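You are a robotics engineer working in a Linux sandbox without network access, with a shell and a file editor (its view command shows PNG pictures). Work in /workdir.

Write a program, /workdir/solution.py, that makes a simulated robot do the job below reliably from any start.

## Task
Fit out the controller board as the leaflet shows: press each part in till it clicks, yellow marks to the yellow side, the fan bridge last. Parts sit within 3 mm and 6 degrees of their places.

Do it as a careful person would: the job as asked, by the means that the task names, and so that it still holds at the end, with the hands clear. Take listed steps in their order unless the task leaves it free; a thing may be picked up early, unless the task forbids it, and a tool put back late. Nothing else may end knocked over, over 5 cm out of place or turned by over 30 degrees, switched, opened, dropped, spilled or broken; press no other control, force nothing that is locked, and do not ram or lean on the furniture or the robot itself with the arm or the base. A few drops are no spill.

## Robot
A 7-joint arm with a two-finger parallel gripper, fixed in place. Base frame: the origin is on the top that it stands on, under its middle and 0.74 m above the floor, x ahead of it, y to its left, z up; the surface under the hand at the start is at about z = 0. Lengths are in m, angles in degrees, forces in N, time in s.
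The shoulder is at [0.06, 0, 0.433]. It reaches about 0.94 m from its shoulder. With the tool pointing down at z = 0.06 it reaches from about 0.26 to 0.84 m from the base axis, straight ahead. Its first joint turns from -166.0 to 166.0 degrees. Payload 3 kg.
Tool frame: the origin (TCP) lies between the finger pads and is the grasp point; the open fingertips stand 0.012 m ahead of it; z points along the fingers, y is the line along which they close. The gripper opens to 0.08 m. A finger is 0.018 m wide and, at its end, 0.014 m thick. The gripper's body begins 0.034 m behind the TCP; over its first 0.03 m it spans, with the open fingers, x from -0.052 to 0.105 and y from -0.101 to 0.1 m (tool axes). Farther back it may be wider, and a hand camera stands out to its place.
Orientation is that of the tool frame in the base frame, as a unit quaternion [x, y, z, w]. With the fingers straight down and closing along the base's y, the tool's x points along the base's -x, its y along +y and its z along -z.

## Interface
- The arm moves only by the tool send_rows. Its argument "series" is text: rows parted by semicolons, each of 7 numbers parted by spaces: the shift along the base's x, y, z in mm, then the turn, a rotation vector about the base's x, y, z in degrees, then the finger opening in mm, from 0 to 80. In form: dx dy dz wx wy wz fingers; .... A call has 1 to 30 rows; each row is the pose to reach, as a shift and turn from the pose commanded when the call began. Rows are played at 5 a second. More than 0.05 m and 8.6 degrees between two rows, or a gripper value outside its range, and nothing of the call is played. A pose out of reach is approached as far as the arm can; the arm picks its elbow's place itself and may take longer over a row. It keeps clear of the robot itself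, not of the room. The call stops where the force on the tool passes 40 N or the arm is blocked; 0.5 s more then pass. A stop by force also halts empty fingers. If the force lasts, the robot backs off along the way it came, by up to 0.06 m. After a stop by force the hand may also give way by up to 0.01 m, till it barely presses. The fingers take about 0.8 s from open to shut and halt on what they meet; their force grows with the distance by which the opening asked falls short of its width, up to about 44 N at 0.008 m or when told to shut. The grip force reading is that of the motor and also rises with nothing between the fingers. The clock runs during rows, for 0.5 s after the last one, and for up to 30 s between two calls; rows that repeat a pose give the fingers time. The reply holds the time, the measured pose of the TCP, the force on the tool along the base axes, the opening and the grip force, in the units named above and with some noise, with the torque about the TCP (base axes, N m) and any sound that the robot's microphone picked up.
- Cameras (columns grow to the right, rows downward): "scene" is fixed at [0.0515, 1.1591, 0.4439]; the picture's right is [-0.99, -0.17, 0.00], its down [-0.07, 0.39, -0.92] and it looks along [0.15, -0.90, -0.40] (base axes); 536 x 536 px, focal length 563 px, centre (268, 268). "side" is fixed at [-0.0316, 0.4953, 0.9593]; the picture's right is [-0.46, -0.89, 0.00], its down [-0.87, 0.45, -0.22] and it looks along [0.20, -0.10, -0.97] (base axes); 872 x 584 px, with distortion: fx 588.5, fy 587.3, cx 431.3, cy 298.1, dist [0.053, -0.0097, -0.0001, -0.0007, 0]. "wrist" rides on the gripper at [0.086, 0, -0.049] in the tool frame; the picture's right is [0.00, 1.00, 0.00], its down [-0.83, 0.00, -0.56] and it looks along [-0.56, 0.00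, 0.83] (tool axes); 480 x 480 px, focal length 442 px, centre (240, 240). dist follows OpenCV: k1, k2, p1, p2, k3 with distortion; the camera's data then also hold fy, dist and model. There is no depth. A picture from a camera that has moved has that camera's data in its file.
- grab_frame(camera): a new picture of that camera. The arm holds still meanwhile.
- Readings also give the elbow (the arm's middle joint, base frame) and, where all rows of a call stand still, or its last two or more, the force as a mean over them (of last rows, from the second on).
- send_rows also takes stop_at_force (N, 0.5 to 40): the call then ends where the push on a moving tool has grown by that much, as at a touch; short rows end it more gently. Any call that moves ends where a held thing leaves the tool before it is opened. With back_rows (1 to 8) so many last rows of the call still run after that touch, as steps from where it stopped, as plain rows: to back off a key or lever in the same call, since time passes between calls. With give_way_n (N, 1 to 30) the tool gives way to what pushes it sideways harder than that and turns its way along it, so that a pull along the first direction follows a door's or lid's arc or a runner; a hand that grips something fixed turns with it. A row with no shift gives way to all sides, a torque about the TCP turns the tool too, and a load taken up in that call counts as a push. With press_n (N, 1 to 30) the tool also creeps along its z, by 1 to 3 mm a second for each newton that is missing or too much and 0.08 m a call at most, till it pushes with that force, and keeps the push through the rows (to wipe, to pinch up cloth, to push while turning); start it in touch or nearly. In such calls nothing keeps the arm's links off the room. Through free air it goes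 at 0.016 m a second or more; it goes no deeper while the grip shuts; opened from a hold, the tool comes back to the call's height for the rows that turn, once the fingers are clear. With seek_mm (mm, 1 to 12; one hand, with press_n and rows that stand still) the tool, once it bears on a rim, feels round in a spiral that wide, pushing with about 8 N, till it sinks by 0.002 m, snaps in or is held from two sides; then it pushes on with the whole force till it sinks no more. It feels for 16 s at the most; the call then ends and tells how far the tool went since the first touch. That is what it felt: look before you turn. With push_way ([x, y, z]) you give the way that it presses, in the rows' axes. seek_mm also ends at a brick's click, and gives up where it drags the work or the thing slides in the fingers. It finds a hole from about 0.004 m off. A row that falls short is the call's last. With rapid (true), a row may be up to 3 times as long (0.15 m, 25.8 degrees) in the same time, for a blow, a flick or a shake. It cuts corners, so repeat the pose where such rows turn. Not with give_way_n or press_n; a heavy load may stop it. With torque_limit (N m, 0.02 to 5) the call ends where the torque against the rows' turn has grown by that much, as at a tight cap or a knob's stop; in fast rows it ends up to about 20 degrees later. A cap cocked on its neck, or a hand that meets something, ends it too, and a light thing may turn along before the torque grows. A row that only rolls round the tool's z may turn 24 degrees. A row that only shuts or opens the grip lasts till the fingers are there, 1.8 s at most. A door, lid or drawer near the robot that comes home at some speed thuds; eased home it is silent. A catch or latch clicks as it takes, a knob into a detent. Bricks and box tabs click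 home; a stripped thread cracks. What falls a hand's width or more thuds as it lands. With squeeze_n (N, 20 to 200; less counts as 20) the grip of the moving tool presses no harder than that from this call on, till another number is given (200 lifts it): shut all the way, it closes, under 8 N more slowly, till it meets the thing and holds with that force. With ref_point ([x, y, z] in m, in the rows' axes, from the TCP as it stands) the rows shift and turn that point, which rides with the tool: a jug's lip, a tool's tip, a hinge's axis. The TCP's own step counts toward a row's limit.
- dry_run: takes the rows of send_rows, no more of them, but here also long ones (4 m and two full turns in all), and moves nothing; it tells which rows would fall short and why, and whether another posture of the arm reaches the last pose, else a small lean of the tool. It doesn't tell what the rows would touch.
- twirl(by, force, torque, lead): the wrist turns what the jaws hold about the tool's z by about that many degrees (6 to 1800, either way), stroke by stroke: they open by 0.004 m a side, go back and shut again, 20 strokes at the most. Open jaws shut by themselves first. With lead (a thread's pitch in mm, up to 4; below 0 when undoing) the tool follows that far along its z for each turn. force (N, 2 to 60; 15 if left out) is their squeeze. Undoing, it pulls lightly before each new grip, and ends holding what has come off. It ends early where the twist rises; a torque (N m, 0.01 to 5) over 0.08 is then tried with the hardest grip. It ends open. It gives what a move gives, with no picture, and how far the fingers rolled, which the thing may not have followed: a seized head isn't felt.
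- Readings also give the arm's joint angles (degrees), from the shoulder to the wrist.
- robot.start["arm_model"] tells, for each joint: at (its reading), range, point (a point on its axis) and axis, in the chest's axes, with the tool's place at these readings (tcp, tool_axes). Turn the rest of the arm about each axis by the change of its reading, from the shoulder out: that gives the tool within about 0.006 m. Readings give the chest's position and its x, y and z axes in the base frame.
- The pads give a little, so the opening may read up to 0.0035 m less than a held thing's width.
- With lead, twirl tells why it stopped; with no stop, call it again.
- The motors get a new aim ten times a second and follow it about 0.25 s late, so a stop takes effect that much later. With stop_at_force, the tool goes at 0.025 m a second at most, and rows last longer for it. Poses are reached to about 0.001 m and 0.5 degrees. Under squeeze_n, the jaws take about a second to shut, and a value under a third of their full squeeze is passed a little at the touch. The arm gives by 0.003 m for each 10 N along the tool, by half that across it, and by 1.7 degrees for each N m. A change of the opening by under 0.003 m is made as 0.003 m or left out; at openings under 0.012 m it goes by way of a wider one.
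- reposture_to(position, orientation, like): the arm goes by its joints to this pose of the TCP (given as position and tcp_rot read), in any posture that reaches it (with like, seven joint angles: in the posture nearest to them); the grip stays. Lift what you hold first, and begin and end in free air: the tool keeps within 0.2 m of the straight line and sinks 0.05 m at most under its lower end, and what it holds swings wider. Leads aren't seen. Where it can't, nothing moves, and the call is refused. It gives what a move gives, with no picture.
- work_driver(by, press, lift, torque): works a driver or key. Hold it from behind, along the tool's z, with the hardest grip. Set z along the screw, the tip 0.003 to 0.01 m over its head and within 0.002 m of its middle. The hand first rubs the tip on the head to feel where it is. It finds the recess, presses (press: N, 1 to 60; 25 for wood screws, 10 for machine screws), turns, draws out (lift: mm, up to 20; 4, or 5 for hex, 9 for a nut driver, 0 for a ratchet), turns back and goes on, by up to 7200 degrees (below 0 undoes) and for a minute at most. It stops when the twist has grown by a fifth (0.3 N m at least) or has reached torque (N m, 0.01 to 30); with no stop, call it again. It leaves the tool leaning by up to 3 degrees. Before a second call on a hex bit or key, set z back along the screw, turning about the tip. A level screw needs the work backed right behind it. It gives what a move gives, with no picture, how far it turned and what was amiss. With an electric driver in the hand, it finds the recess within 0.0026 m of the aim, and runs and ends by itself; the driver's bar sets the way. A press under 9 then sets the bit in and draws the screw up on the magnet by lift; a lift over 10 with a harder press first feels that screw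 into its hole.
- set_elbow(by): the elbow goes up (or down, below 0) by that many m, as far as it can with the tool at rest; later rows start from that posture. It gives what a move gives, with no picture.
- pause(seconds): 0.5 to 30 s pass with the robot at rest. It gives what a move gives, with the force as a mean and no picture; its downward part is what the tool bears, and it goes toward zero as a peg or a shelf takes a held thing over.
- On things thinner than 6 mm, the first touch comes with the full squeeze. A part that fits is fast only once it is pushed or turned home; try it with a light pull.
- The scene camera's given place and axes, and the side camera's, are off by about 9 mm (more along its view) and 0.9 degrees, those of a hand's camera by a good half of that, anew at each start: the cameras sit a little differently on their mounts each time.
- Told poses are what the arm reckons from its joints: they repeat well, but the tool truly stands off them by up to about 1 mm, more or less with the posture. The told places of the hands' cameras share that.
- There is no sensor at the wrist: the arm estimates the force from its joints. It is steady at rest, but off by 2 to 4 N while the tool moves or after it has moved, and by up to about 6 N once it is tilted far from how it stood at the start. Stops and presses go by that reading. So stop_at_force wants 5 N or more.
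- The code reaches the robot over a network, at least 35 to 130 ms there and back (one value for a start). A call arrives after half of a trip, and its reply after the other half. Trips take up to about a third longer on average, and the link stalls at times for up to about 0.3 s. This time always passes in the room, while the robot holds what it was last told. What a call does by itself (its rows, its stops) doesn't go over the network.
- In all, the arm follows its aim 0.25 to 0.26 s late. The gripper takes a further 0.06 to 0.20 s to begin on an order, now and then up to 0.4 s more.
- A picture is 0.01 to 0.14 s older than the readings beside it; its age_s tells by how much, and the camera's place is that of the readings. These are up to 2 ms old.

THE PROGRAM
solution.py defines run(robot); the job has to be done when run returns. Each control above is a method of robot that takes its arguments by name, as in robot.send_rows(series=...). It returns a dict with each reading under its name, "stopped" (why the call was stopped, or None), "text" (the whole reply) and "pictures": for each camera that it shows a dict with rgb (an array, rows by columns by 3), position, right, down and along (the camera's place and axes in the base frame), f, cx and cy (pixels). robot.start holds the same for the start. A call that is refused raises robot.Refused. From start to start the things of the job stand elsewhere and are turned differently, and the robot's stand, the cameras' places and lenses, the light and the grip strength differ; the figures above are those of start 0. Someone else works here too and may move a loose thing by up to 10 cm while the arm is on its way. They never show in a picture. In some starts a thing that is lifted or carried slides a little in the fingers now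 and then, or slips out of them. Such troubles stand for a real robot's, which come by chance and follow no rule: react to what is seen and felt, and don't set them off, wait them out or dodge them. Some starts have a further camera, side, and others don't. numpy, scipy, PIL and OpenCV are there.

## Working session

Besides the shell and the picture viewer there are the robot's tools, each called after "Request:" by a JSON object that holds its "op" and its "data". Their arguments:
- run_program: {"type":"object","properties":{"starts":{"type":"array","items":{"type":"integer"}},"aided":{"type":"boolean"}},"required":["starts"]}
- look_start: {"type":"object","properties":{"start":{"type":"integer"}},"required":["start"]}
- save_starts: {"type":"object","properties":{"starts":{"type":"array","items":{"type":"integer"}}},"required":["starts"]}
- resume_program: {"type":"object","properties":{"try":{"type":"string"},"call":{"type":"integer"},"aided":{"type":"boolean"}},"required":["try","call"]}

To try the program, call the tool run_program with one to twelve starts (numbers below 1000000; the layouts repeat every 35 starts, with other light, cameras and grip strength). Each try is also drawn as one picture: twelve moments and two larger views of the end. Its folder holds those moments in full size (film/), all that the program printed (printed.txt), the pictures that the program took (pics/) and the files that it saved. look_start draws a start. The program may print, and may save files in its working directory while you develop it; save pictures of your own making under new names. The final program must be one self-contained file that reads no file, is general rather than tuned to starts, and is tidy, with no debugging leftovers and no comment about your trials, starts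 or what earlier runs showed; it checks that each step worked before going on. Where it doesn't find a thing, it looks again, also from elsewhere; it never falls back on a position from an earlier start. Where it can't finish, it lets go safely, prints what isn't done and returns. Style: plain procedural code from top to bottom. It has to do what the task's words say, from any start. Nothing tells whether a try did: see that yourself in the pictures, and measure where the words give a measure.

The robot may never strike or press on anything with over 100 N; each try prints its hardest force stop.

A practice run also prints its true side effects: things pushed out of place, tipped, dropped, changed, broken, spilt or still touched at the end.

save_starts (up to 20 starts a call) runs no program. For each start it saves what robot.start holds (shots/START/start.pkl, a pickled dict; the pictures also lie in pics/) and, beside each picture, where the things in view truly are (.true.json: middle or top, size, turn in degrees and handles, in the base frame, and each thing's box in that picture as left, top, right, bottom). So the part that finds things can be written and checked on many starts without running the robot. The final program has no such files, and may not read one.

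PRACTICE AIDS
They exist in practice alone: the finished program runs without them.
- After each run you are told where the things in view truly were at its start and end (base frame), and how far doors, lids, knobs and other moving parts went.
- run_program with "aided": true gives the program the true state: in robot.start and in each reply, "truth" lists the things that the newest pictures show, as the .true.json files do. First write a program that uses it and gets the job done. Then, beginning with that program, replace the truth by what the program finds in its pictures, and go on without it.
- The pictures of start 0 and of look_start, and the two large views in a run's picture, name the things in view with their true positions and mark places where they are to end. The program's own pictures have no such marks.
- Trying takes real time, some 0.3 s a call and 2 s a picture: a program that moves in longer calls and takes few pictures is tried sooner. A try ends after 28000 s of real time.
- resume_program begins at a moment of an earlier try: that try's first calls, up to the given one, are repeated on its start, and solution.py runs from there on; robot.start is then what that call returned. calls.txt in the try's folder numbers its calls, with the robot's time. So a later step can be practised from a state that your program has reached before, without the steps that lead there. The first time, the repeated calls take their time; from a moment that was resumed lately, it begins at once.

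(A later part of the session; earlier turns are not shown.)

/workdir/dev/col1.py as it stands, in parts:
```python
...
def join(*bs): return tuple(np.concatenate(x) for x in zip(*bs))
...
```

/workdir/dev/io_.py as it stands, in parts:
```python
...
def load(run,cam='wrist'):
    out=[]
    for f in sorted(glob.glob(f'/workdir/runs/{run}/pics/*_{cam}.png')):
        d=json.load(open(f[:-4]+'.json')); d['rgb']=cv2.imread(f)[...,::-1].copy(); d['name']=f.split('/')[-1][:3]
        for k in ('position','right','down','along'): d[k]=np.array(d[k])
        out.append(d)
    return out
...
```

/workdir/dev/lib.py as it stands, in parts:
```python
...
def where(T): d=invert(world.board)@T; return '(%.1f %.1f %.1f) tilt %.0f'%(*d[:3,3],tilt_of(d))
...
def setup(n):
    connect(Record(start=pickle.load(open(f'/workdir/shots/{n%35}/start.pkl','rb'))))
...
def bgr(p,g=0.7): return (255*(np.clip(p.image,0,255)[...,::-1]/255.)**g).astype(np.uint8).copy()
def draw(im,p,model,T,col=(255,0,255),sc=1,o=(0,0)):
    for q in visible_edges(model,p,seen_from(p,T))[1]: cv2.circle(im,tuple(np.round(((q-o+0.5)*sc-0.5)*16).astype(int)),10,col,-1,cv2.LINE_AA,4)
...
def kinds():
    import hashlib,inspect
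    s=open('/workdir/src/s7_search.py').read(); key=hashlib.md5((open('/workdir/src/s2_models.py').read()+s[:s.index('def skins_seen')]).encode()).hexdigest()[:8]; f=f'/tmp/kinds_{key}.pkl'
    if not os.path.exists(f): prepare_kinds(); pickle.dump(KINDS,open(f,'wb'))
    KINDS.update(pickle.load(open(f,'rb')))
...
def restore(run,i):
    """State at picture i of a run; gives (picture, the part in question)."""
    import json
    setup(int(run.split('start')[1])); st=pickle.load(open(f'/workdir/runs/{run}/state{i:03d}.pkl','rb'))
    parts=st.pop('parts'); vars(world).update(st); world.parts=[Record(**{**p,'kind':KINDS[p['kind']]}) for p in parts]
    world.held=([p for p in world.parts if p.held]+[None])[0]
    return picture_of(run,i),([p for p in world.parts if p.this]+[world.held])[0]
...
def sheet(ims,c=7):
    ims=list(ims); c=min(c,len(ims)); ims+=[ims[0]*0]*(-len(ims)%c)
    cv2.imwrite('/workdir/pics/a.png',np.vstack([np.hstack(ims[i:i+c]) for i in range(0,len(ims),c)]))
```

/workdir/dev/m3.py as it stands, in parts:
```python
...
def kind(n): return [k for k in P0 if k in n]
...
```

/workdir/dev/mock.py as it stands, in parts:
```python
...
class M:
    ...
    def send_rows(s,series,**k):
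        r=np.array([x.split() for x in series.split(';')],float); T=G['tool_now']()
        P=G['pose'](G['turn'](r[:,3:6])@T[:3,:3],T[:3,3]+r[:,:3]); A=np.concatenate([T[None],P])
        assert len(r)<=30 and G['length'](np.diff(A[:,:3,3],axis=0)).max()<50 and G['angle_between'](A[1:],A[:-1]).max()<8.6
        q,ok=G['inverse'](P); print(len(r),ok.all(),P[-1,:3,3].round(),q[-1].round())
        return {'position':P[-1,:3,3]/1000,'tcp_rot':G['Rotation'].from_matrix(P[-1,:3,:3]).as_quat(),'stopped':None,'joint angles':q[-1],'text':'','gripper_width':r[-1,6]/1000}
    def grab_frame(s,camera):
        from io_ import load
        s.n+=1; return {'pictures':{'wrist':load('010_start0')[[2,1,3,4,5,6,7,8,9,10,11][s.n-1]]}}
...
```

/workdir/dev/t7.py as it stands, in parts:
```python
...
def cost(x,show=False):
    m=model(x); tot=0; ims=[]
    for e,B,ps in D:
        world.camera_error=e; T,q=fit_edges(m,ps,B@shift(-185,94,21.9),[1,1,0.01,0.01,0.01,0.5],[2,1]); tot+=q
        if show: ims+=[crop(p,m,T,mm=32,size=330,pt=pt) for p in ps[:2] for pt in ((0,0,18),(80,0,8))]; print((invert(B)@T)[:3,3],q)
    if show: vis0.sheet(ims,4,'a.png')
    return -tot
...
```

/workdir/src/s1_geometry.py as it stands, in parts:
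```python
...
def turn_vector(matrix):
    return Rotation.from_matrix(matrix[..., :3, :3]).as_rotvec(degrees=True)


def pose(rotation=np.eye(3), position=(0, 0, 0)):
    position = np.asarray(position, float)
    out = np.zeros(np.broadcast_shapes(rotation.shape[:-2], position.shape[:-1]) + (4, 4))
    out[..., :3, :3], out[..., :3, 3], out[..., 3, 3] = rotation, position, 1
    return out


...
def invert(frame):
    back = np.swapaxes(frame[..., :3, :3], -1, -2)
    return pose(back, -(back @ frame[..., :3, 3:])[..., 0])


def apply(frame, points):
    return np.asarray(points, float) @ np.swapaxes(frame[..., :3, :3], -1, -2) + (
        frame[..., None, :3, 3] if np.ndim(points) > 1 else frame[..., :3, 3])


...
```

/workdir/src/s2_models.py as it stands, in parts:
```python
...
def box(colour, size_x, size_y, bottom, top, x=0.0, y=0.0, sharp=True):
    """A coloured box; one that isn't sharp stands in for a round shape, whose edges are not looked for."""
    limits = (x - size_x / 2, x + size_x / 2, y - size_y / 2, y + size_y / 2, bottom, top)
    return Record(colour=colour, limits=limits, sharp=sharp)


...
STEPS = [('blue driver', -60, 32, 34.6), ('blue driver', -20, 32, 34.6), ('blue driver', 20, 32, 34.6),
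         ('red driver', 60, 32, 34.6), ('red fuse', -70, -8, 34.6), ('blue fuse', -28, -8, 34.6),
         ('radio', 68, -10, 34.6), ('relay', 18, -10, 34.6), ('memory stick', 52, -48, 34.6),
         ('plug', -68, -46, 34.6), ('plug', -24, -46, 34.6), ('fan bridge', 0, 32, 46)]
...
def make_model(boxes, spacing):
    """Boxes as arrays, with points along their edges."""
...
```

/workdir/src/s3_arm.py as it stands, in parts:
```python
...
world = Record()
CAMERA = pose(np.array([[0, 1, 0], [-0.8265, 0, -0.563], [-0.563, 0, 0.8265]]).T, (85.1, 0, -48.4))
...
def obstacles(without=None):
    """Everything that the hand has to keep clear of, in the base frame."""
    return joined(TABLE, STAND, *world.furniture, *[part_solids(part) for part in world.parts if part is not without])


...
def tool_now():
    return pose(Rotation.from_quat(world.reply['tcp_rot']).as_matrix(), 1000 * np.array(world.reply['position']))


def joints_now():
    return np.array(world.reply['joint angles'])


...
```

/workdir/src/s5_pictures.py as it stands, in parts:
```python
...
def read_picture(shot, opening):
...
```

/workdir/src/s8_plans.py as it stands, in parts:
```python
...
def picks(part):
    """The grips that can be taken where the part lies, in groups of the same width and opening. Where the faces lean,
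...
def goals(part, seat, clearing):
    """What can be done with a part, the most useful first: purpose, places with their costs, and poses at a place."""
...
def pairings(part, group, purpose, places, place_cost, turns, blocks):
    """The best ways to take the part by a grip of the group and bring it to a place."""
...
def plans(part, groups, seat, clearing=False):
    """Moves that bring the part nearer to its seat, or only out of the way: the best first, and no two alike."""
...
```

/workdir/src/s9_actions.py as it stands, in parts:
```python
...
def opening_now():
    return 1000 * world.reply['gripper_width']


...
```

View /workdir/pics/a.png

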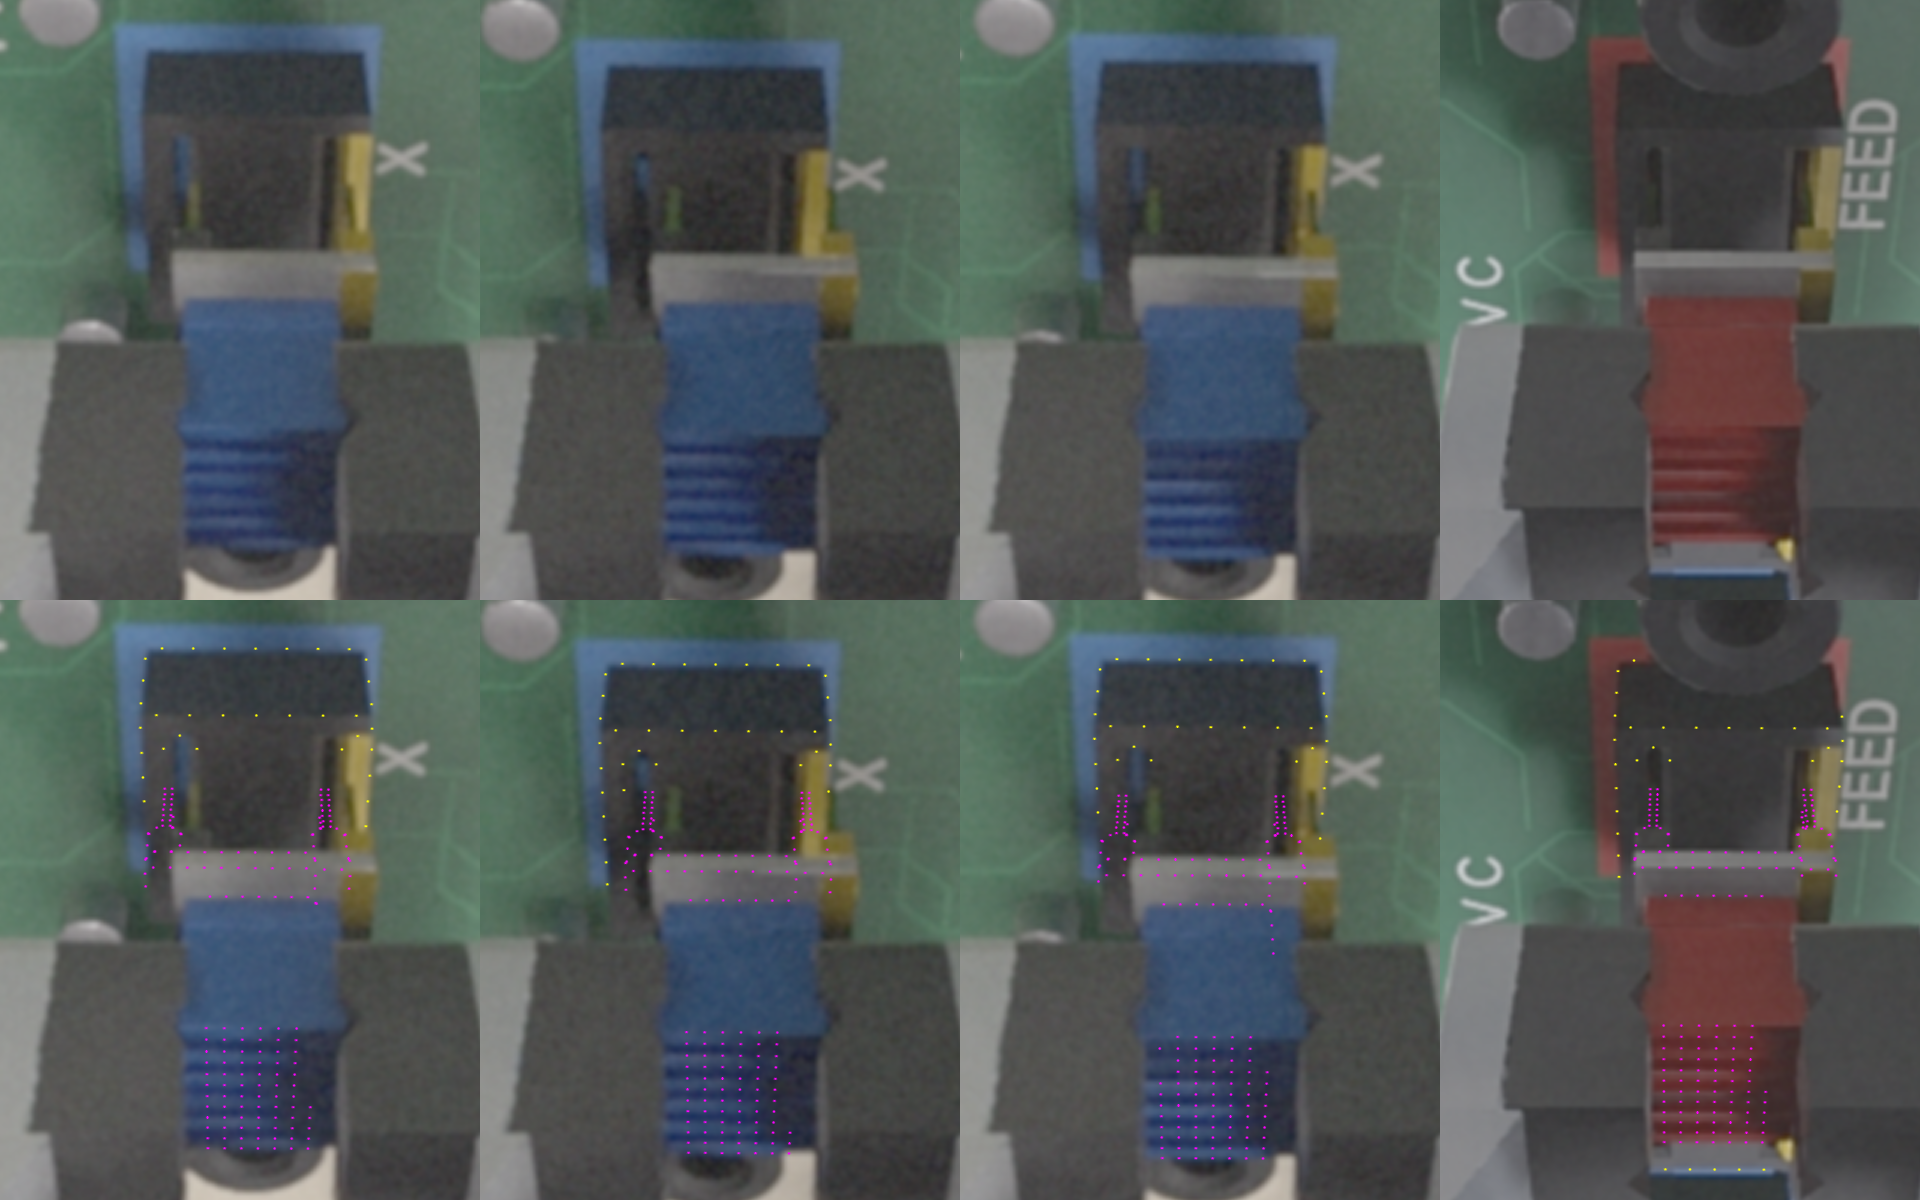

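```bash
cd /workdir/dev && cat > t11.py <<'E'
from lib import *
kinds(); ims=[]
for run,i in [('020_start2',3),('020_start2',14),('020_start2',15),('020_start0',3),('020_start0',16),('020_start0',17)]:
    _,_=restore(run,17); E=world.camera_error
    p,part=restore(run,i); world.camera_error=E; w=opening_now()
    print(run,w,E[:3,3],turn_vector(E), (invert(tool_now())@p.told)[:3,3])
    sc=2; o=np.array([0,310]); im=cv2.warpAffine(bgr(p,0.5),np.float32([[sc,0,(0.5-o[0])*sc-0.5],[0,sc,(0.5-o[1])*sc-0.5]]),(960,340),flags=cv2.INTER_CUBIC)
    M=make_model([box('black',18,15,-7,12,y=s*(w/2+7.5)) for s in (-1,1)],1); p.hidden[:]=0
    draw(im,p,M,tool_now(),sc=sc,o=o); ims.append(im)
sheet([ims[i] for i in (0,3,1,4,2,5)],2)
E
python t11.py
```

```text
020_start2 80.0 [-1.03  4.72 -4.53] [ 0.28 -0.15 -0.39] [ 86.09  -0.28 -47.91]
020_start2 19.2 [-1.03  4.72 -4.53] [ 0.28 -0.15 -0.39] [ 85.79  -0.42 -48.56]
020_start2 10.8 [-1.03  4.72 -4.53] [ 0.28 -0.15 -0.39] [ 85.93   0.49 -48.82]
020_start0 80.10000000000001 [-3.25  3.89 -6.61] [-0.27  0.17 -0.25] [ 84.91  -0.45 -49.41]
020_start0 20.400000000000002 [-3.25  3.89 -6.61] [-0.27  0.17 -0.25] [ 85.47  -0.13 -48.63]
020_start0 10.6 [-3.25  3.89 -6.61] [-0.27  0.17 -0.25] [ 86.4   -0.84 -48.6 ]
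```

View /workdir/pics/a.png

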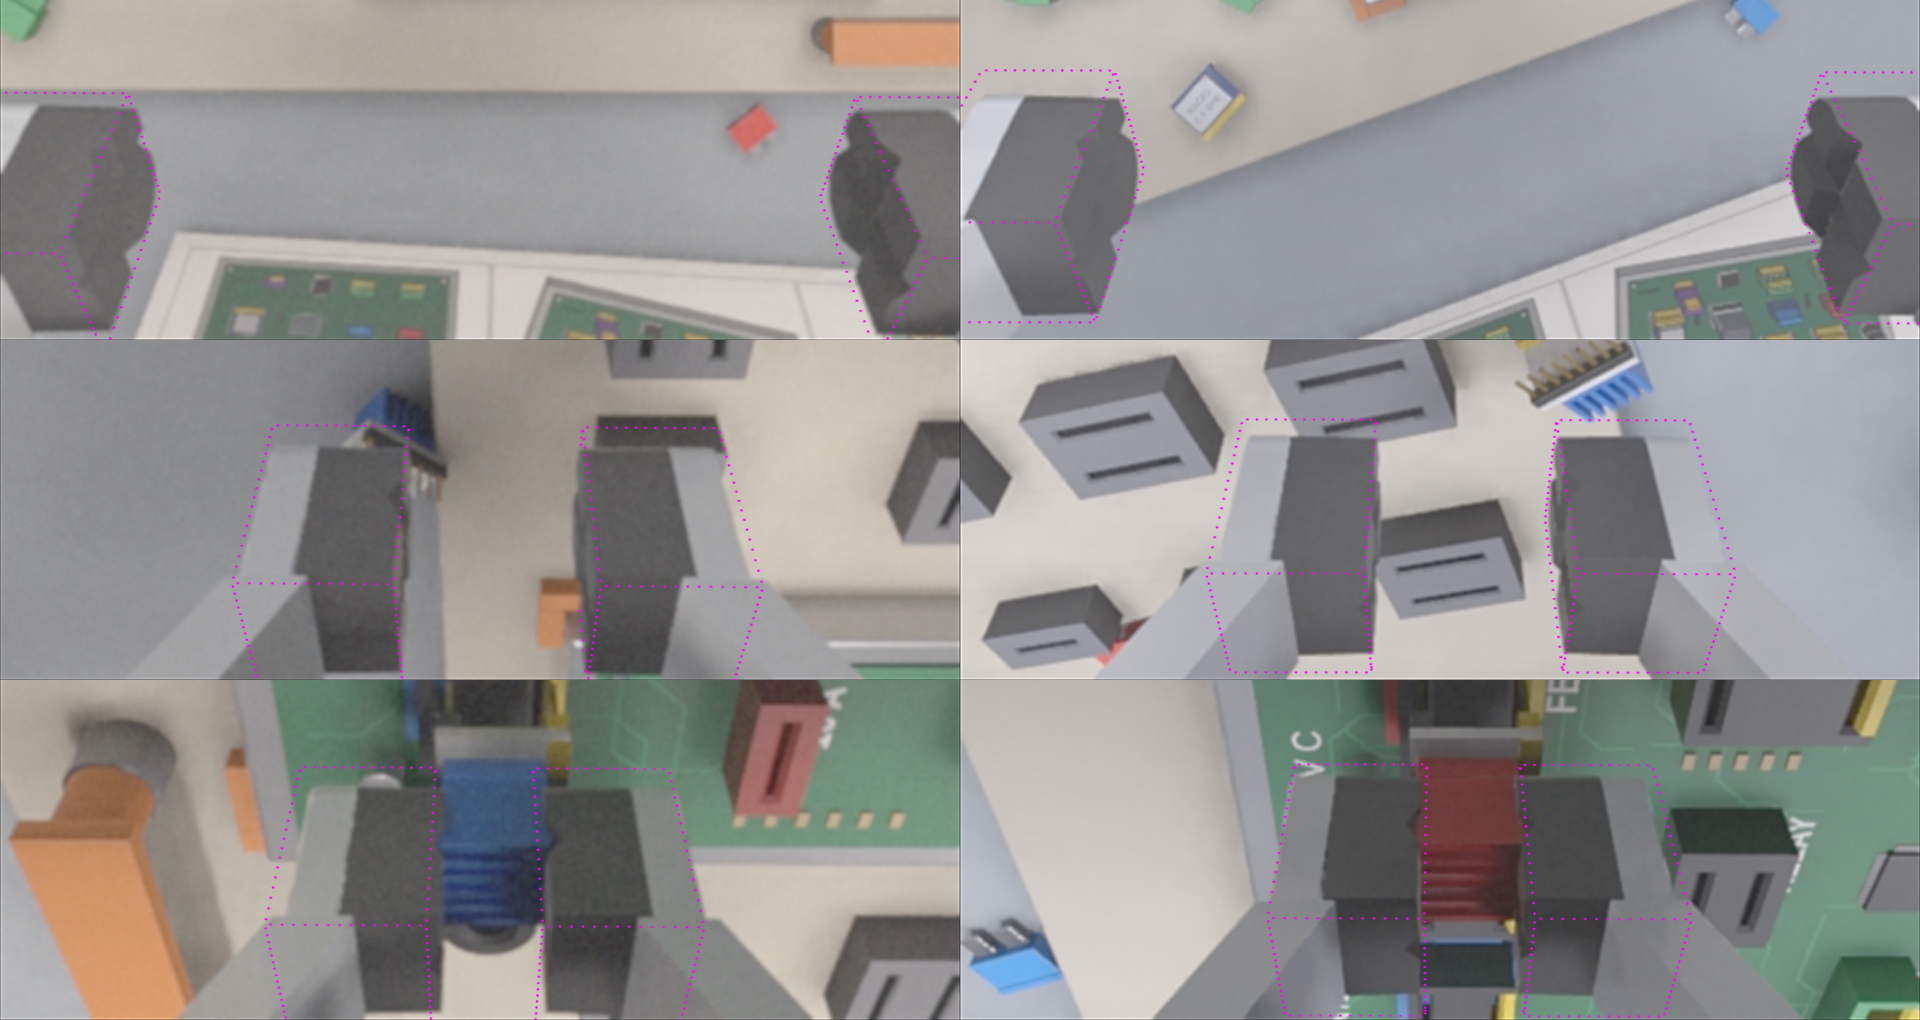

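```bash
cd /workdir/dev && cat > t12.py <<'E'
from lib import *
for n in range(0,35,4):
    setup(n); s=world.reply; p=read_picture(s['pictures']['wrist'],80); C=invert(tool_now())@p.told
    print(n,C[:3,3],turn_vector(invert(CAMERA)@C),p.focal,p.centre, s['tcp_rot'], [k for k in s['pictures']['wrist'] if k not in('rgb',)])
E
python t12.py; cd ..; grep -n grab runs/020_start2/calls.txt | sed -n '16,19p'; sed -n 58,70p runs/020_start2/calls.txt; cat > solution.py <<'E'
import numpy as np
def run(robot):
    def show(r): print(r['time_s'],np.round(np.array(r['position'])*1000,2), np.round(r['ft_force'],1), np.round(r['torque'],2), r['gripper_width'], r['stopped'], 'SNAP' if 'snap' in r['text'] else '')
    show(robot.start)
    r=robot.grab_frame(camera='wrist'); print(r.keys(), r['text'])
    r=robot.send_rows(series=';'.join(['0 0 0 0 0 0 0']*10),press_n=28,seek_mm=4,push_way=[0,0,-1]); show(r); print(r['text'])
    r=robot.pause(seconds=1); show(r)
    robot.grab_frame(camera='wrist')
E
```

```text
0 [ 85.1  -0.4 -48.4] [-0.   -0.04  0.07] 442.5 [239.5 239.5] [0.0, 1.0, 0.0, 0.0] ['position', 'right', 'down', 'along', 'f', 'cx', 'cy', 'age_s']
4 [ 82.9    1.17 -43.7 ] [-0.03 -0.04  0.04] 442.5 [239.5 239.5] [-0.001, 1.0, 0.0, 0.0] ['position', 'right', 'down', 'along', 'f', 'cx', 'cy', 'age_s']
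8 [ 85.5   0.9 -48.5] [ 0.04 -0.03  0.04] 442.5 [239.5 239.5] [0.0, 1.0, 0.0, 0.0] ['position', 'right', 'down', 'along', 'f', 'cx', 'cy', 'age_s']
12 [ 85.4   0.2 -48.7] [-0.01 -0.02  0.18] 442.5 [239.5 239.5] [0.0, 1.0, 0.0, 0.0] ['position', 'right', 'down', 'along', 'f', 'cx', 'cy', 'age_s']
16 [ 85.8    0.93 -48.7 ] [ 0.18 -0.07  0.03] 442.5 [239.5 239.5] [0.001, 1.0, 0.001, 0.0] ['position', 'right', 'down', 'along', 'f', 'cx', 'cy', 'age_s']
20 [ 83.5   0.5 -45.7] [0.05 0.06 0.  ] 442.5 [239.5 239.5] [0.0, 1.0, 0.0, 0.0] ['position', 'right', 'down', 'along', 'f', 'cx', 'cy', 'age_s']
24 [ 86.3  -1.  -48.7] [ 0.04 -0.02  0.08] 442.5 [239.5 239.5] [0.0, 1.0, 0.0, 0.0] ['position', 'right', 'down', 'along', 'f', 'cx', 'cy', 'age_s']
28 [ 85.6    0.54 -48.5 ] [-0.05 -0.15  0.13] 442.5 [239.5 239.5] [-0.002, 1.0, 0.0, 0.0] ['position', 'right', 'down', 'along', 'f', 'cx', 'cy', 'age_s']
32 [ 87.    -0.02 -48.63] [0.07 0.13 0.04] 442.5 [239.5 239.5] [0.003, 1.0, -0.002, -0.001] ['position', 'right', 'down', 'along', 'f', 'cx', 'cy', 'age_s']
57:57 114.5 s grab_frame
69:69 125.4 s grab_frame
83:83 137.9 s grab_frame
98:98 153.7 s grab_frame
58 115.6 s send_rows
59 116.6 s send_rows
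60 117.7 s send_rows
61 118.6 s send_rows
62 119.6 s send_rows
63 120.6 s send_rows
64 121.6 s send_rows
65 122.6 s send_rows
66 123.7 s send_rows
67 124.5 s send_rows
68 125.3 s send_rows
69 125.4 s grab_frame
70 126.5 s send_rows
```

Request:
{"op": "resume_program", "data": {"try": "020_start2", "call": 58, "aided": true}}

```text
start 2: the program ran to its end; ended at 124 s after 4 calls; force stops 0; side effects: driver2 is still touched; picture: runs/021_start2/film.png
truly, at the start (base frame, m): blue stepper driver middle [0.13, 0.626, 0.011], turned 140.0 degrees; blue stepper driver middle [0.142, 0.419, 0.019], turned 153.0 degrees; blue stepper driver middle [0.147, 0.694, 0.019], turned -62.0 degrees; red stepper driver middle [0.337, 0.781, 0.008], turned -175.0 degrees; red blade fuse middle [0.381, 0.534, 0.003], turned -51.0 degrees; blue blade fuse middle [0.286, 0.67, 0.015], turned 25.0 degrees; grey relay middle [0.245, 0.315, 0.03], turned -90.0 degrees; silver radio module middle [0.287, 0.274, 0.02], turned 107.0 degrees; green terminal plug middle [0.322, 0.207, 0.019], turned 60.0 degrees; green terminal plug middle [0.303, 0.154, 0.011], turned 150.0 degrees; purple memory stick middle [0.215, 0.208, 0.031], turned -90.0 degrees; orange fan bridge middle [0.334, 0.655, 0.03], turned -90.0 degrees; controller board middle [0.24, 0.47, 0.029], turned -90.0 degrees; controller kit board middle [0.25, 0.47, 0.011], turned -90.0 degrees; leaflet middle [0.533, 0.477, 0.133], turned -93.0 degrees
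truly, at the end (base frame, m): blue stepper driver middle [0.13, 0.626, 0.011], turned 140.0 degrees; blue stepper driver middle [0.142, 0.42, 0.019], turned 153.0 degrees; blue stepper driver middle [0.272, 0.53, 0.04], turned -90.0 degrees; red stepper driver middle [0.337, 0.781, 0.008], turned -175.0 degrees; red blade fuse middle [0.381, 0.534, 0.003], turned -51.0 degrees; blue blade fuse middle [0.286, 0.67, 0.015], turned 25.0 degrees; grey relay middle [0.245, 0.315, 0.03], turned -90.0 degrees; silver radio module middle [0.287, 0.274, 0.02], turned 107.0 degrees; green terminal plug middle [0.322, 0.207, 0.019], turned 60.0 degrees; green terminal plug middle [0.303, 0.154, 0.011], turned 150.0 degrees; purple memory stick middle [0.215, 0.208, 0.031], turned -90.0 degrees; orange fan bridge middle [0.334, 0.655, 0.03], turned -90.0 degrees; controller board middle [0.24, 0.47, 0.029], turned -90.0 degrees; controller kit board middle [0.25, 0.47, 0.011], turned -90.0 degrees; leaflet middle [0.533, 0.477, 0.133], turned -93.0 degrees; blue cloth middle [0.264, 0.915, 0.023], its own corners [[0.187, 0.938, 0.001], [0.194, 0.826, 0.007], [0.341, 0.949, 0.001], [0.248, 0.976, 0.018]], 21% lying open
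115.6 [270.3 529.6  61.3] [1.6 1.6 0. ] [0.04 0.16 0.01] 0.0108 None 
dict_keys(['stopped', 'text', 'taken', 'truth', 'pictures']) taken
122.2 [273.  529.3  53.4] [0.7 2.3 3.3] [ 0.02  0.09 -0.01] 0.0108 stopped in row 10: it sank and bears again, or is held from two sides; the commanded pose is now the measured one SNAP
time_s: 122.2
position: [0.273, 0.5293, 0.0534]
tcp_rot: [0.708, -0.706, 0.004, 0.006]
ft_force: [0.7, 2.3, 3.3]
mean force: [-0.09, 0.05, 10.94]
torque: [0.02, 0.09, -0.01]
gripper_width: 0.0108
grip_force: 36.9
joint angles: [85.2, 46.9, -14.4, 114.6, 28.1, 22.7, -41.2]
elbow: [0.104, 0.283, 0.5911]
joints allow a turn about the tool's z of: [180.0, -220.0]
the tool went since the first touch: [0.0026, -0.0006, -0.0065]
chest position: [-0.0001, 0.0001, 0.433]
chest axes: [[1.0, 0.0, 0.0], [0.0, 1.0, 0.0], [0.0, 0.0, 1.0]]
heard: snap
stopped in row 10: it sank and bears again, or is held from two sides; the commanded pose is now the measured one
123.7 [273.  529.3  53.4] [0.6 2.  4.1] [-0.03  0.07 -0.02] 0.0108 None
```

```bash
cd /workdir/dev && cat > t12.py <<'E'
from lib import *
V=load('021_start2')
for v,(p,q) in zip(V[-2:],[([270.3,529.6,61.3],[0.708,-0.706,0.004,0.006]),([273.0,529.3,53.4],[0.708,-0.706,0.004,0.006])]):
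    T=pose(Rotation.from_quat(q).as_matrix(),p); C=invert(T)@read_picture(v,10).told; print(v['name'],C[:3,3],turn_vector(invert(CAMERA)@C),v['position'],v['right'])
for run in ('020_start2','020_start0'):
  for f in sorted(glob.glob(f'/workdir/runs/{run}/state*.pkl')):
    st=pickle.load(open(f,'rb')); world.reply=st['reply']; C=invert(tool_now())@st['told']; print(st['caller'][:8],C[:3,3],turn_vector(invert(CAMERA)@C),'base',(tool_now()[:3,:3]@(C[:3,3]-[85.8,0,-48.6])).round(1),np.round(joints_now()))
for n in range(35):
    setup(n); s=world.reply; p=read_picture(s['pictures']['wrist'],80); C=invert(tool_now())@p.told; print(n,C[:3,3].round(1),end='; ')
E
python t12.py | cut -c1-1500 | awk 'NR<=26 || NR>70'
```

```text
Traceback (most recent call last):
  File "/workdir/dev/t12.py", line 4, in <module>
    T=pose(Rotation.from_quat(q).as_matrix(),p); C=invert(T)@read_picture(v,10).told; print(v['name'],C[:3,3],turn_vector(invert(CAMERA)@C),v['position'],v['right'])
                                                             ~~~~~~~~~~~~^^^^^^
  File "/workdir/src/s5_pictures.py", line 14, in read_picture
    paint(picture.hidden, picture, apply(seen_from(picture, picture.tool), box_corners(fingers(opening))), 1)
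                                         ~~~~~~~~~^^^^^^^^^^^^^^^^^^^^^^^
  File "/workdir/src/s4_edges.py", line 14, in seen_from
    return invert(camera_of(picture)) @ frame
                  ~~~~~~~~~^^^^^^^^^
  File "/workdir/src/s4_edges.py", line 10, in camera_of
    return picture.told @ world.camera_error
                          ^^^^^^^^^^^^^^^^^^
AttributeError: 'types.SimpleNamespace' object has no attribute 'camera_error'
```

```bash
cd /workdir/dev && sed -i "s/^V=load/setup(2); V=load/" t12.py && python t12.py | cut -c1-1500 | awk 'NR<=26 || NR>73'
```

```text
074 [ 86.09   0.68 -48.19] [-0.1   0.07 -0.06] [0.27 0.44 0.11] [-1. -0.  0.]
078 [ 85.89   0.98 -48.59] [ 0.13 -0.    0.19] [0.27 0.44 0.1 ] [-1.  0.  0.]
look_at [ 86.34  -0.18 -48.25] [ 0.05 -0.16  0.02] base [-0.7  0.1  0. ] [ 61.  -6. -11. 133.  33.  70.  54.]
look_at [ 86.59  -0.01 -48.75] [ 0.11 -0.11  0.01] base [-0.6 -0.   0.6] [ 50. -16. -23. 153.  10.  72.  24.]
look_at [ 86.25   0.14 -48.47] [ 0.14 -0.04  0.08] base [-0.5 -0.   0.1] [ 59.  -1. -14. 137.  14.  76.  18.]
look_at [ 86.09  -0.28 -47.91] [0.06 0.1  0.11] base [-0.6 -0.3 -0.4] [ 60.  10. -10. 124.  29.  72.  35.]
look_at [ 85.62  -0.74 -48.28] [ 0.12 -0.02  0.08] base [-0.3 -0.7 -0.4] [ 66.  18. -10. 114.  41.  63.  53.]
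look_at [ 86.18  -0.12 -48.49] [ 0.14 -0.14  0.11] base [-0.4  0.   0.1] [68. 37. -7. 85. 41. 70. 64.]
look_at [ 84.9   -0.05 -48.57] [0.02 0.12 0.1 ] base [-0.7  0.1 -0.5] [ 88.  69.  -5.  31. -30.  80. -88.]
look_at [ 86.    -0.45 -48.3 ] [-0.24 -0.04  0.08] base [-0.3  0.4 -0.3] [  46.   29.   20.  128.  -23.   25. -155.]
look_at [ 85.62   0.63 -48.66] [0.03 0.1  0.04] base [-0.6 -0.2  0.1] [ 69.  22.  -2. 139.   4.  19. -56.]
look_at [ 86.81  -0.15 -48.82] [ 0.19 -0.07 -0.07] base [-1.  -0.2  0.2] [102.  26. -25. 136.  28.  22.  53.]
look_at [ 85.9   -0.36 -48.23] [ 0.01 -0.01  0.09] base [-0.4 -0.2 -0.2] [77. 56. -4. 86. 53. 49. 54.]
look_at [ 86.08   0.11 -48.48] [-0.02  0.06  0.09] base [-0.2 -0.2 -0.2] [92. 51. -9. 97. 15. 25. -7.]
still_th [ 87.15   0.62 -48.5 ] [ 0.17 -0.15  0.01] base [-1.3  0.  -0.7] [124.  66. -38.  98.  23.  17.  58.]
look_in_ [ 85.18   0.1  -49.33] [-0.1   0.14  0.09] base [-0.9 -0.1 -0.2] [118.  78. -34.  71. -31.  58. -53.]
still_th [ 85.79  -0.42 -48.56] [-0.06 -0.1   0.04] base [-0.4 -0.  -0. ] [  70.   58.   15.   85.  -20.   40. -176.]
look_in_ [ 85.93   0.49 -48.82] [0.09 0.1  0.06] base [-0.5 -0.1  0.2] [ 86.  45. -15. 116.  29.  22. -42.]
look_in_ [ 85.98   0.65 -48.65] [0.17 0.03 0.14] base [-0.7 -0.2  0.1] [ 86.  45. -15. 116.  28.  23. -41.]
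look_in_ [ 85.73   0.75 -48.66] [ 0.16 -0.    0.07] base [-0.7  0.1  0.1] [ 86.  45. -15. 116.  28.  22. -41.]
look_at [ 85.51   0.74 -49.04] [0.18 0.2  0.09] base [-0.8  0.4  0.2] [107.  44. -22. 115.   9.  58. -21.]
look_at [ 85.96   0.53 -48.65] [0.12 0.05 0.09] base [-0.4 -0.4  0. ] [ 68.  28.  14. 149.  34.  -3. -75.]
still_th [ 85.36  -0.67 -48.75] [-0.05  0.05  0.03] base [-0.8 -0.   0. ] [  89.   32.   -9.  143.  -21.   10. -136.]
still_th [ 85.85  -0.95 -48.93] [-0.18 -0.05  0.06] base [-0.9  0.4  0.2] [  91.   32.  -11.  144.  -28.    7. -141.]
look_in_ [ 86.54   0.03 -48.46] [ 0.18 -0.15  0.04] base [-0.7  0.  -0.1] [114.  66. -36.  90.  51.  42.  54.]
still_th [ 85.59   0.1  -49.14] [-0.04  0.03  0.06] base [-0.6 -0.1  0.1] [126.  72. -37.  85. -26.  50. -53.]
look_in_ [ 86.83   0.39 -48.85] [ 0.02 -0.1   0.01] base [ 1.  -0.4 -0.4] [  37.   44.   22.  122.   20.   38. -143.]
0 [ 85.1  -0.4 -48.4]; 1 [ 86.    1.1 -48.5]; 2 [ 86.4   0.1 -48.8]; 3 [ 84.9  -0.2 -48.5]; 4 [ 82.9   1.2 -43.7]; 5 [ 86.7   0.2 -48.6]; 6 [ 85.6   0.7 -48.7]; 7 [ 86.1  -0.7 -48.9]; 8 [ 85.5   0.9 -48.5]; 9 [ 85.9   0.5 -48.7]; 10 [ 86.1  -0.7 -48.7]; 11 [ 86.9   0.3 -48.3]; 12 [ 85.4   0.2 -48.7]; 13 [ 85.8  -0.4 -48.5]; 14 [ 86.9  -0.7 -48.9]; 15 [ 86.8  -0.  -48.5]; 16 [ 85.8   0.9 -48.7]; 17 [ 86.4  -1.  -48.5]; 18 [ 85.8   0.9 -48.5]; 19 [ 86.3  -0.9 -48.6]; 20 [ 83.5   0.5 -45.7]; 21 [ 86.1   0.9 -48.6]; 22 [ 86.7  -0.9 -48.6]; 23 [ 85.4  -0.4 -48.7]; 24 [ 86.3  -1.  -48.7]; 25 [ 85.3  -0.6 -48.4]; 26 [ 84.9   0.1 -48.5]; 27 [ 85.1  -0.3 -48.6]; 28 [ 85.6   0.5 -48.5]; 29 [ 85.7   0.7 -48.6]; 30 [ 86.   -0.8 -48.7]; 31 [ 85.5  -0.  -48.6]; 32 [ 87.   -0.  -48.6]; 33 [ 86.7   0.7 -48.2]; 34 [ 85.7  -0.6 -48.7]; 
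```

```bash
cd /workdir/dev && cat > t13.py <<'E'
from lib import *
kinds()
run,i,name=sys.argv[1],int(sys.argv[2]),sys.argv[3]; restore(run,i); world.held=None
print('leaflet',(invert(world.board)@world.leaflet)[:2,3],turn_vector(invert(world.board)@world.leaflet), 'cloth',len(world.furniture[2][0]))
for p in world.parts: print(p.kind.name,where(p.pose),p.sure,round(p.merit),end='; ')
print()
for part in world.parts:
    if part.kind.name==name and not part.seated:
        t=time.time(); G=picks(part); print(where(part.pose),'x axis',(invert(world.board)@part.pose)[:3,0],[(g.width,g.opening,len(g.poses),round(g.cost.min(),1)) for g in G],'%.1f'%(time.time()-t))
        seat=[s[1:] for s in STEPS if s[0]==name][0]
        for purpose, places, place_cost, turns in goals(part, seat, False):
            F=[pl for g in G for pl in pairings(part,g,purpose,places,place_cost,turns,obstacles(part))]
            print('  ',purpose,(place_cost<np.inf).sum(),len(F))
        pl=next(plans(part,G,seat),None); print('  ->',pl and (pl.purpose,pl.cost))
E
python t13.py 020_start2 36 'red fuse';python t13.py 020_start2 36 'red driver';  python t13.py 020_start0 13 'blue driver'
```

```text
leaflet [-20.14 197.36] [ 0.   0.  -2.5] cloth 46
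fan bridge (-182.7 94.4 18.9) tilt 1 False 3001; plug (261.4 80.2 17.2) tilt 76 False 487; blue fuse (-202.1 44.5 13.7) tilt 92 False 294; plug (315.3 60.3 8.7) tilt 83 False 275; memory stick (257.7 -27.0 20.5) tilt 11 False 135; plug (-67.0 -45.6 27.2) tilt 164 False 17; red fuse (62.5 40.4 25.1) tilt 56 False 15; radio (195.3 46.5 19.5) tilt 7 False 410; relay (-505.3 -99.0 15.3) tilt 46 False 166; red driver (-154.8 -108.4 16.2) tilt 151 False 101; radio (59.1 29.8 21.9) tilt 171 False 22; radio (51.3 -9.2 23.1) tilt 175 False 21; radio (82.2 -38.5 22.5) tilt 174 False 18; radio (-39.8 -7.5 23.2) tilt 177 False 15; blue driver (-60.0 32.0 34.6) tilt 0 True 283; blue driver (-20.0 32.0 34.6) tilt 0 True 105; red driver (-306.4 98.2 7.1) tilt 95 True 219; red fuse (-66.7 143.4 2.5) tilt 90 True 344; 
(62.5 40.4 25.1) tilt 56 x axis [-0.56  0.04 -0.83] [] 1.2
   seat 2 0
   stow 28 0
   lay 21 0
  -> None
(-66.7 143.4 2.5) tilt 90 x axis [ 0.78  0.63 -0.  ] [] 0.1
   seat 2 0
   stow 28 0
   lay 19 0
  -> None
leaflet [-20.14 197.36] [ 0.   0.  -2.5] cloth 46
fan bridge (-182.7 94.4 18.9) tilt 1 False 3001; plug (261.4 80.2 17.2) tilt 76 False 487; blue fuse (-202.1 44.5 13.7) tilt 92 False 294; plug (315.3 60.3 8.7) tilt 83 False 275; memory stick (257.7 -27.0 20.5) tilt 11 False 135; plug (-67.0 -45.6 27.2) tilt 164 False 17; red fuse (62.5 40.4 25.1) tilt 56 False 15; radio (195.3 46.5 19.5) tilt 7 False 410; relay (-505.3 -99.0 15.3) tilt 46 False 166; red driver (-154.8 -108.4 16.2) tilt 151 False 101; radio (59.1 29.8 21.9) tilt 171 False 22; radio (51.3 -9.2 23.1) tilt 175 False 21; radio (82.2 -38.5 22.5) tilt 174 False 18; radio (-39.8 -7.5 23.2) tilt 177 False 15; blue driver (-60.0 32.0 34.6) tilt 0 True 283; blue driver (-20.0 32.0 34.6) tilt 0 True 105; red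 driver (-306.4 98.2 7.1) tilt 95 True 219; red fuse (-66.7 143.4 2.5) tilt 90 True 344; 
(-154.8 -108.4 16.2) tilt 151 x axis [-0.64 -0.61  0.47] [(np.float64(20.2), np.float64(36.45), 98, np.float64(13.3)), (np.float64(20.2), np.float64(31.45), 18, np.float64(17.7)), (np.float64(15.2), np.float64(25.2), 23, np.float64(11.9)), (np.float64(15.2), np.float64(20.2), 42, np.float64(14.7)), (np.float64(15.2), np.float64(27.10099015926292), 852, np.float64(9.4)), (np.float64(15.2), np.float64(22.10099015926292), 65, np.float64(14.4))] 2.0
   stand 1543 0
   lay 23 1413
  -> ('lay', np.float64(12.975175621841064))
(-306.4 98.2 7.1) tilt 95 x axis [ 0.05 -0.98  0.21] [(np.float64(14.0), np.float64(24.0), 1, np.float64(16.9)), (np.float64(14.0), np.float64(19.0), 1, np.float64(18.2)), (np.float64(14.0), np.float64(27.07348339651508), 32, np.float64(9.3)), (np.float64(20.2), np.float64(30.2), 16, np.float64(15.6)), (np.float64(20.2), np.float64(25.2), 5, np.float64(18.4)), (np.float64(20.2), np.float64(33.27348339651508), 99, np.float64(10.8)), (np.float64(20.2), np.float64(28.27348339651508), 8, np.float64(16.2))] 0.2
   stand 1539 0
   lay 20 1350
  -> None
leaflet [ 10.   213.75] [ 0.  -0.   0.5] cloth 48
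fan bridge (-184.1 93.9 22.2) tilt 2 False 2999; plug (245.9 8.0 18.2) tilt 75 False 465; plug (158.9 45.0 18.7) tilt 97 False 456; red fuse (-168.3 28.3 16.8) tilt 91 False 312; red driver (-326.7 16.4 9.7) tilt 105 False 291; blue fuse (-51.5 137.9 0.8) tilt 63 False 259; blue driver (-284.3 -134.0 9.7) tilt 107 False 243; blue driver (-294.4 -56.3 20.1) tilt 98 False 207; memory stick (264.5 -26.7 20.8) tilt 8 False 128; plug (-68.0 -45.3 27.1) tilt 163 False 13; relay (241.1 88.2 18.6) tilt 93 False 637; radio (186.8 86.9 17.1) tilt 12 False 437; relay (325.9 -107.3 10.3) tilt 34 False 396; relay (481.0 75.7 12.5) tilt 30 False 226; relay (204.2 -106.8 11.2) tilt 50 False 200; radio (-40.0 -9.5 23.8) tilt 176 False 11; blue driver (34.6 -118.1 11.2) tilt 105 True 56; relay (44.3 -108.8 22.3) tilt 180 True -31; 
(-284.3 -134.0 9.7) tilt 107 x axis [-0.6   0.77  0.21] [(np.float64(14.0), np.float64(24.0), 34, np.float64(9.3)), (np.float64(14.0), np.float64(19.0), 3, np.float64(12.0)), (np.float64(20.2), np.float64(30.2), 1323, np.float64(8.6)), (np.float64(20.2), np.float64(25.2), 196, np.float64(12.2)), (np.float64(20.2), np.float64(33.18717663919401), 2512, np.float64(8.1)), (np.float64(20.2), np.float64(28.187176639194007), 802, np.float64(11.4)), (np.float64(22.0), np.float64(32.0), 64, np.float64(17.6)), (np.float64(22.0), np.float64(27.0), 64, np.float64(19.9)), (np.float64(22.0), np.float64(36.18682552754827), 2337, np.float64(12.8)), (np.float64(22.0), np.float64(31.186825527548272), 365, np.float64(16.2))] 1.9
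   stand 1158 0
   lay 47 3676
  -> ('lay', np.float64(9.698048130056929))
(-294.4 -56.3 20.1) tilt 98 x axis [-0.53 -0.22  0.82] [(np.float64(10.600000000000001), np.float64(20.6), 4, np.float64(12.7)), (np.float64(10.600000000000001), np.float64(26.85), 486, np.float64(8.9)), (np.float64(15.2), np.float64(25.2), 257, np.float64(13.2)), (np.float64(15.2), np.float64(31.45), 3664, np.float64(10.9)), (np.float64(22.0), np.float64(32.0), 2986, np.float64(10.9)), (np.float64(22.0), np.float64(33.95996638398916), 3058, np.float64(11.7))] 0.5
   stand 1186 490
   lay 49 2132
  -> ('stand', np.float64(18.460612750097837))
(34.6 -118.1 11.2) tilt 105 x axis [0.26 0.01 0.97] [(np.float64(22.0), np.float64(35.7503248228903), 4135, np.float64(17.2))] 0.3
   stand 1158 0
   lay 47 360
  -> None
```

```bash
cd /workdir; n=$(grep grab runs/020_start0/calls.txt | sed -n '24p' | cut -d' ' -f1); sed -n "$n,+6p" runs/020_start0/calls.txt; cat > solution.py <<'E'
import numpy as np
def run(robot):
    def show(r): print(r['time_s'],np.round(np.array(r['position'])*1000,2), np.round(r['ft_force'],1), np.round(r['torque'],2), r['gripper_width'], r['stopped'], 'SNAP' if 'snap' in r['text'] else '')
    show(robot.start)
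    r=robot.send_rows(series=';'.join(['0 0 0 0 0 0 0']*10),press_n=28,seek_mm=2.5,push_way=[0,0,-1]); show(r); print([l for l in r['text'].split('\n') if 'went' in l or 'mean' in l])
    robot.grab_frame(camera='wrist')
    r=robot.send_rows(series='0 0 0 0 0 0 28;0 0 0 0 0 0 28'); show(r)
    r=robot.send_rows(series='0 0 10 0 0 0 28;0 0 20 0 0 0 28'); show(r)
    robot.grab_frame(camera='wrist')
E
```

```text
110 183.4 s grab_frame
111 184.6 s send_rows
112 185.4 s send_rows
113 186.1 s send_rows
114 187.1 s send_rows
115 188.0 s send_rows
116 188.9 s send_rows
```

Request:
{"op": "resume_program", "data": {"try": "020_start0", "call": 113, "aided": true}}

```text
start 0: the program ran to its end; ended at 197 s after 5 calls; force stops 0; side effects: none; picture: runs/022_start0/film.png
truly, at the start (base frame, m): blue stepper driver middle [0.187, 0.666, 0.019], turned 113.0 degrees; blue stepper driver middle [0.123, 0.331, 0.01], turned -85.0 degrees; blue stepper driver middle [0.109, 0.651, 0.007], turned 40.0 degrees; red stepper driver middle [0.251, 0.698, 0.01], turned 162.0 degrees; red blade fuse middle [0.265, 0.538, 0.015], turned -80.0 degrees; blue blade fuse middle [0.377, 0.424, 0.003], turned -156.0 degrees; grey relay middle [0.323, 0.124, 0.02], turned -41.0 degrees; silver radio module middle [0.326, 0.183, 0.02], turned 118.0 degrees; green terminal plug middle [0.283, 0.214, 0.019], turned -137.0 degrees; green terminal plug middle [0.249, 0.128, 0.019], turned 162.0 degrees; purple memory stick middle [0.215, 0.108, 0.031], turned -90.0 degrees; orange fan bridge middle [0.334, 0.555, 0.03], turned -90.0 degrees; leaflet middle [0.549, 0.368, 0.133], turned -90.0 degrees; controller board middle [0.24, 0.37, 0.029], turned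 -90.0 degrees; controller kit board middle [0.25, 0.37, 0.011], turned -90.0 degrees
truly, at the end (base frame, m): blue stepper driver middle [0.187, 0.666, 0.019], turned 113.0 degrees; blue stepper driver middle [0.123, 0.331, 0.01], turned -85.0 degrees; blue stepper driver middle [0.109, 0.651, 0.007], turned 40.0 degrees; red stepper driver middle [0.272, 0.31, 0.04], turned -90.0 degrees; red blade fuse middle [0.232, 0.44, 0.042], turned -91.0 degrees; blue blade fuse middle [0.377, 0.424, 0.003], turned -156.0 degrees; grey relay middle [0.323, 0.124, 0.02], turned -41.0 degrees; silver radio module middle [0.326, 0.183, 0.02], turned 118.0 degrees; green terminal plug middle [0.283, 0.214, 0.019], turned -137.0 degrees; green terminal plug middle [0.249, 0.128, 0.019], turned 162.0 degrees; purple memory stick middle [0.215, 0.108, 0.031], turned -90.0 degrees; orange fan bridge middle [0.334, 0.555, 0.03], turned -90.0 degrees; controller board middle [0.24, 0.37, 0.029], turned -90.0 degrees; controller kit board middle [0.25, 0.37, 0.011], turned -90.0 degrees; leaflet middle [0.549, 0.368, 0.133], turned -90.0 degrees; blue cloth middle [0.263, 0.815, 0.023], its own corners [[0.187, 0.839, 0.001], [0.194, 0.726, 0.007], [0.341, 0.849, 0.001], [0.248, 0.876, 0.018]], 21% lying open
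186.1 [245.9 440.8  56. ] [ 0.4 -2.2 -0.9] [0.51 0.26 0.02] 0.0179 None 
194.3 [248.7 440.2  47.8] [ 0.9 -3.4 -0.4] [ 0.59  0.23 -0.01] 0.0179 stopped in row 10: it sank and bears again, or is held from two sides; the commanded pose is now the measured one 
['mean force: [0.9, -3.87, 11.49]', 'the tool went since the first touch: [0.0031, -0.0009, -0.0056]']
195.5 [248.7 440.2  47.7] [ 1.5 -2.7 -1.5] [ 0.6   0.26 -0.02] 0.028 None 
196.4 [248.6 439.6  67.2] [ 2.4 -1.1 -3.1] [ 0.39  0.46 -0.06] 0.028 None
```

```bash
cd /workdir; python - <<'E'
import cv2,glob,numpy as np
fs=sorted(glob.glob('/workdir/runs/022_start0/pics/*wrist.png'))[-2:]
ims=[cv2.resize((255*(cv2.imread(f)[200:480,120:360]/255.)**0.5).astype(np.uint8),None,fx=2.0,fy=2.0,interpolation=cv2.INTER_CUBIC) for f in fs]
cv2.imwrite('/workdir/pics/a.png',np.hstack(ims))
E
cat > solution.py <<'E'
import numpy as np
from scipy.spatial.transform import Rotation as R
def run(robot):
    def show(r): print(r['time_s'],np.round(np.array(r['position'])*1000,2), np.round(r['ft_force'],1), np.round(r['torque'],2), r['gripper_width'], r['stopped'], 'SNAP' if 'snap' in r['text'] else '')
    r=robot.start; show(r)
    def go(p,g,n=6):
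        nonlocal r
        d=np.array(p)-1000*np.array(r['position']); Rn=R.from_quat(r['tcp_rot']); z=Rn.apply([0,0,1]); w=np.cross(z,[0,0,-1]); w=w/max(np.linalg.norm(w),1e-9)*np.degrees(np.arccos(-z[2]))
        r=robot.send_rows(series=';'.join(' '.join('%.3f'%v for v in np.r_[d*(i+1)/n,w*(i+1)/n,g]) for i in range(n))); show(r)
    go([232,440,90],0); go([232,440,67],0,3); go([232,440,67],0,1)
    robot.grab_frame(camera='wrist')
    for i in range(14):
        r=robot.send_rows(series='0 0 -1 0 0 0 0;0 0 -2 0 0 0 0'); show(r)
        if r['ft_force'][2]>30 or 'snap' in r['text']: break
    r=robot.send_rows(series='0 0 10 0 0 0 0;0 0 20 0 0 0 0'); show(r)
    robot.grab_frame(camera='wrist')
E
tail -3 runs/022_start0/calls.txt
```

```text
116 195.5 s send_rows
117 196.4 s send_rows
118 196.5 s grab_frame
```

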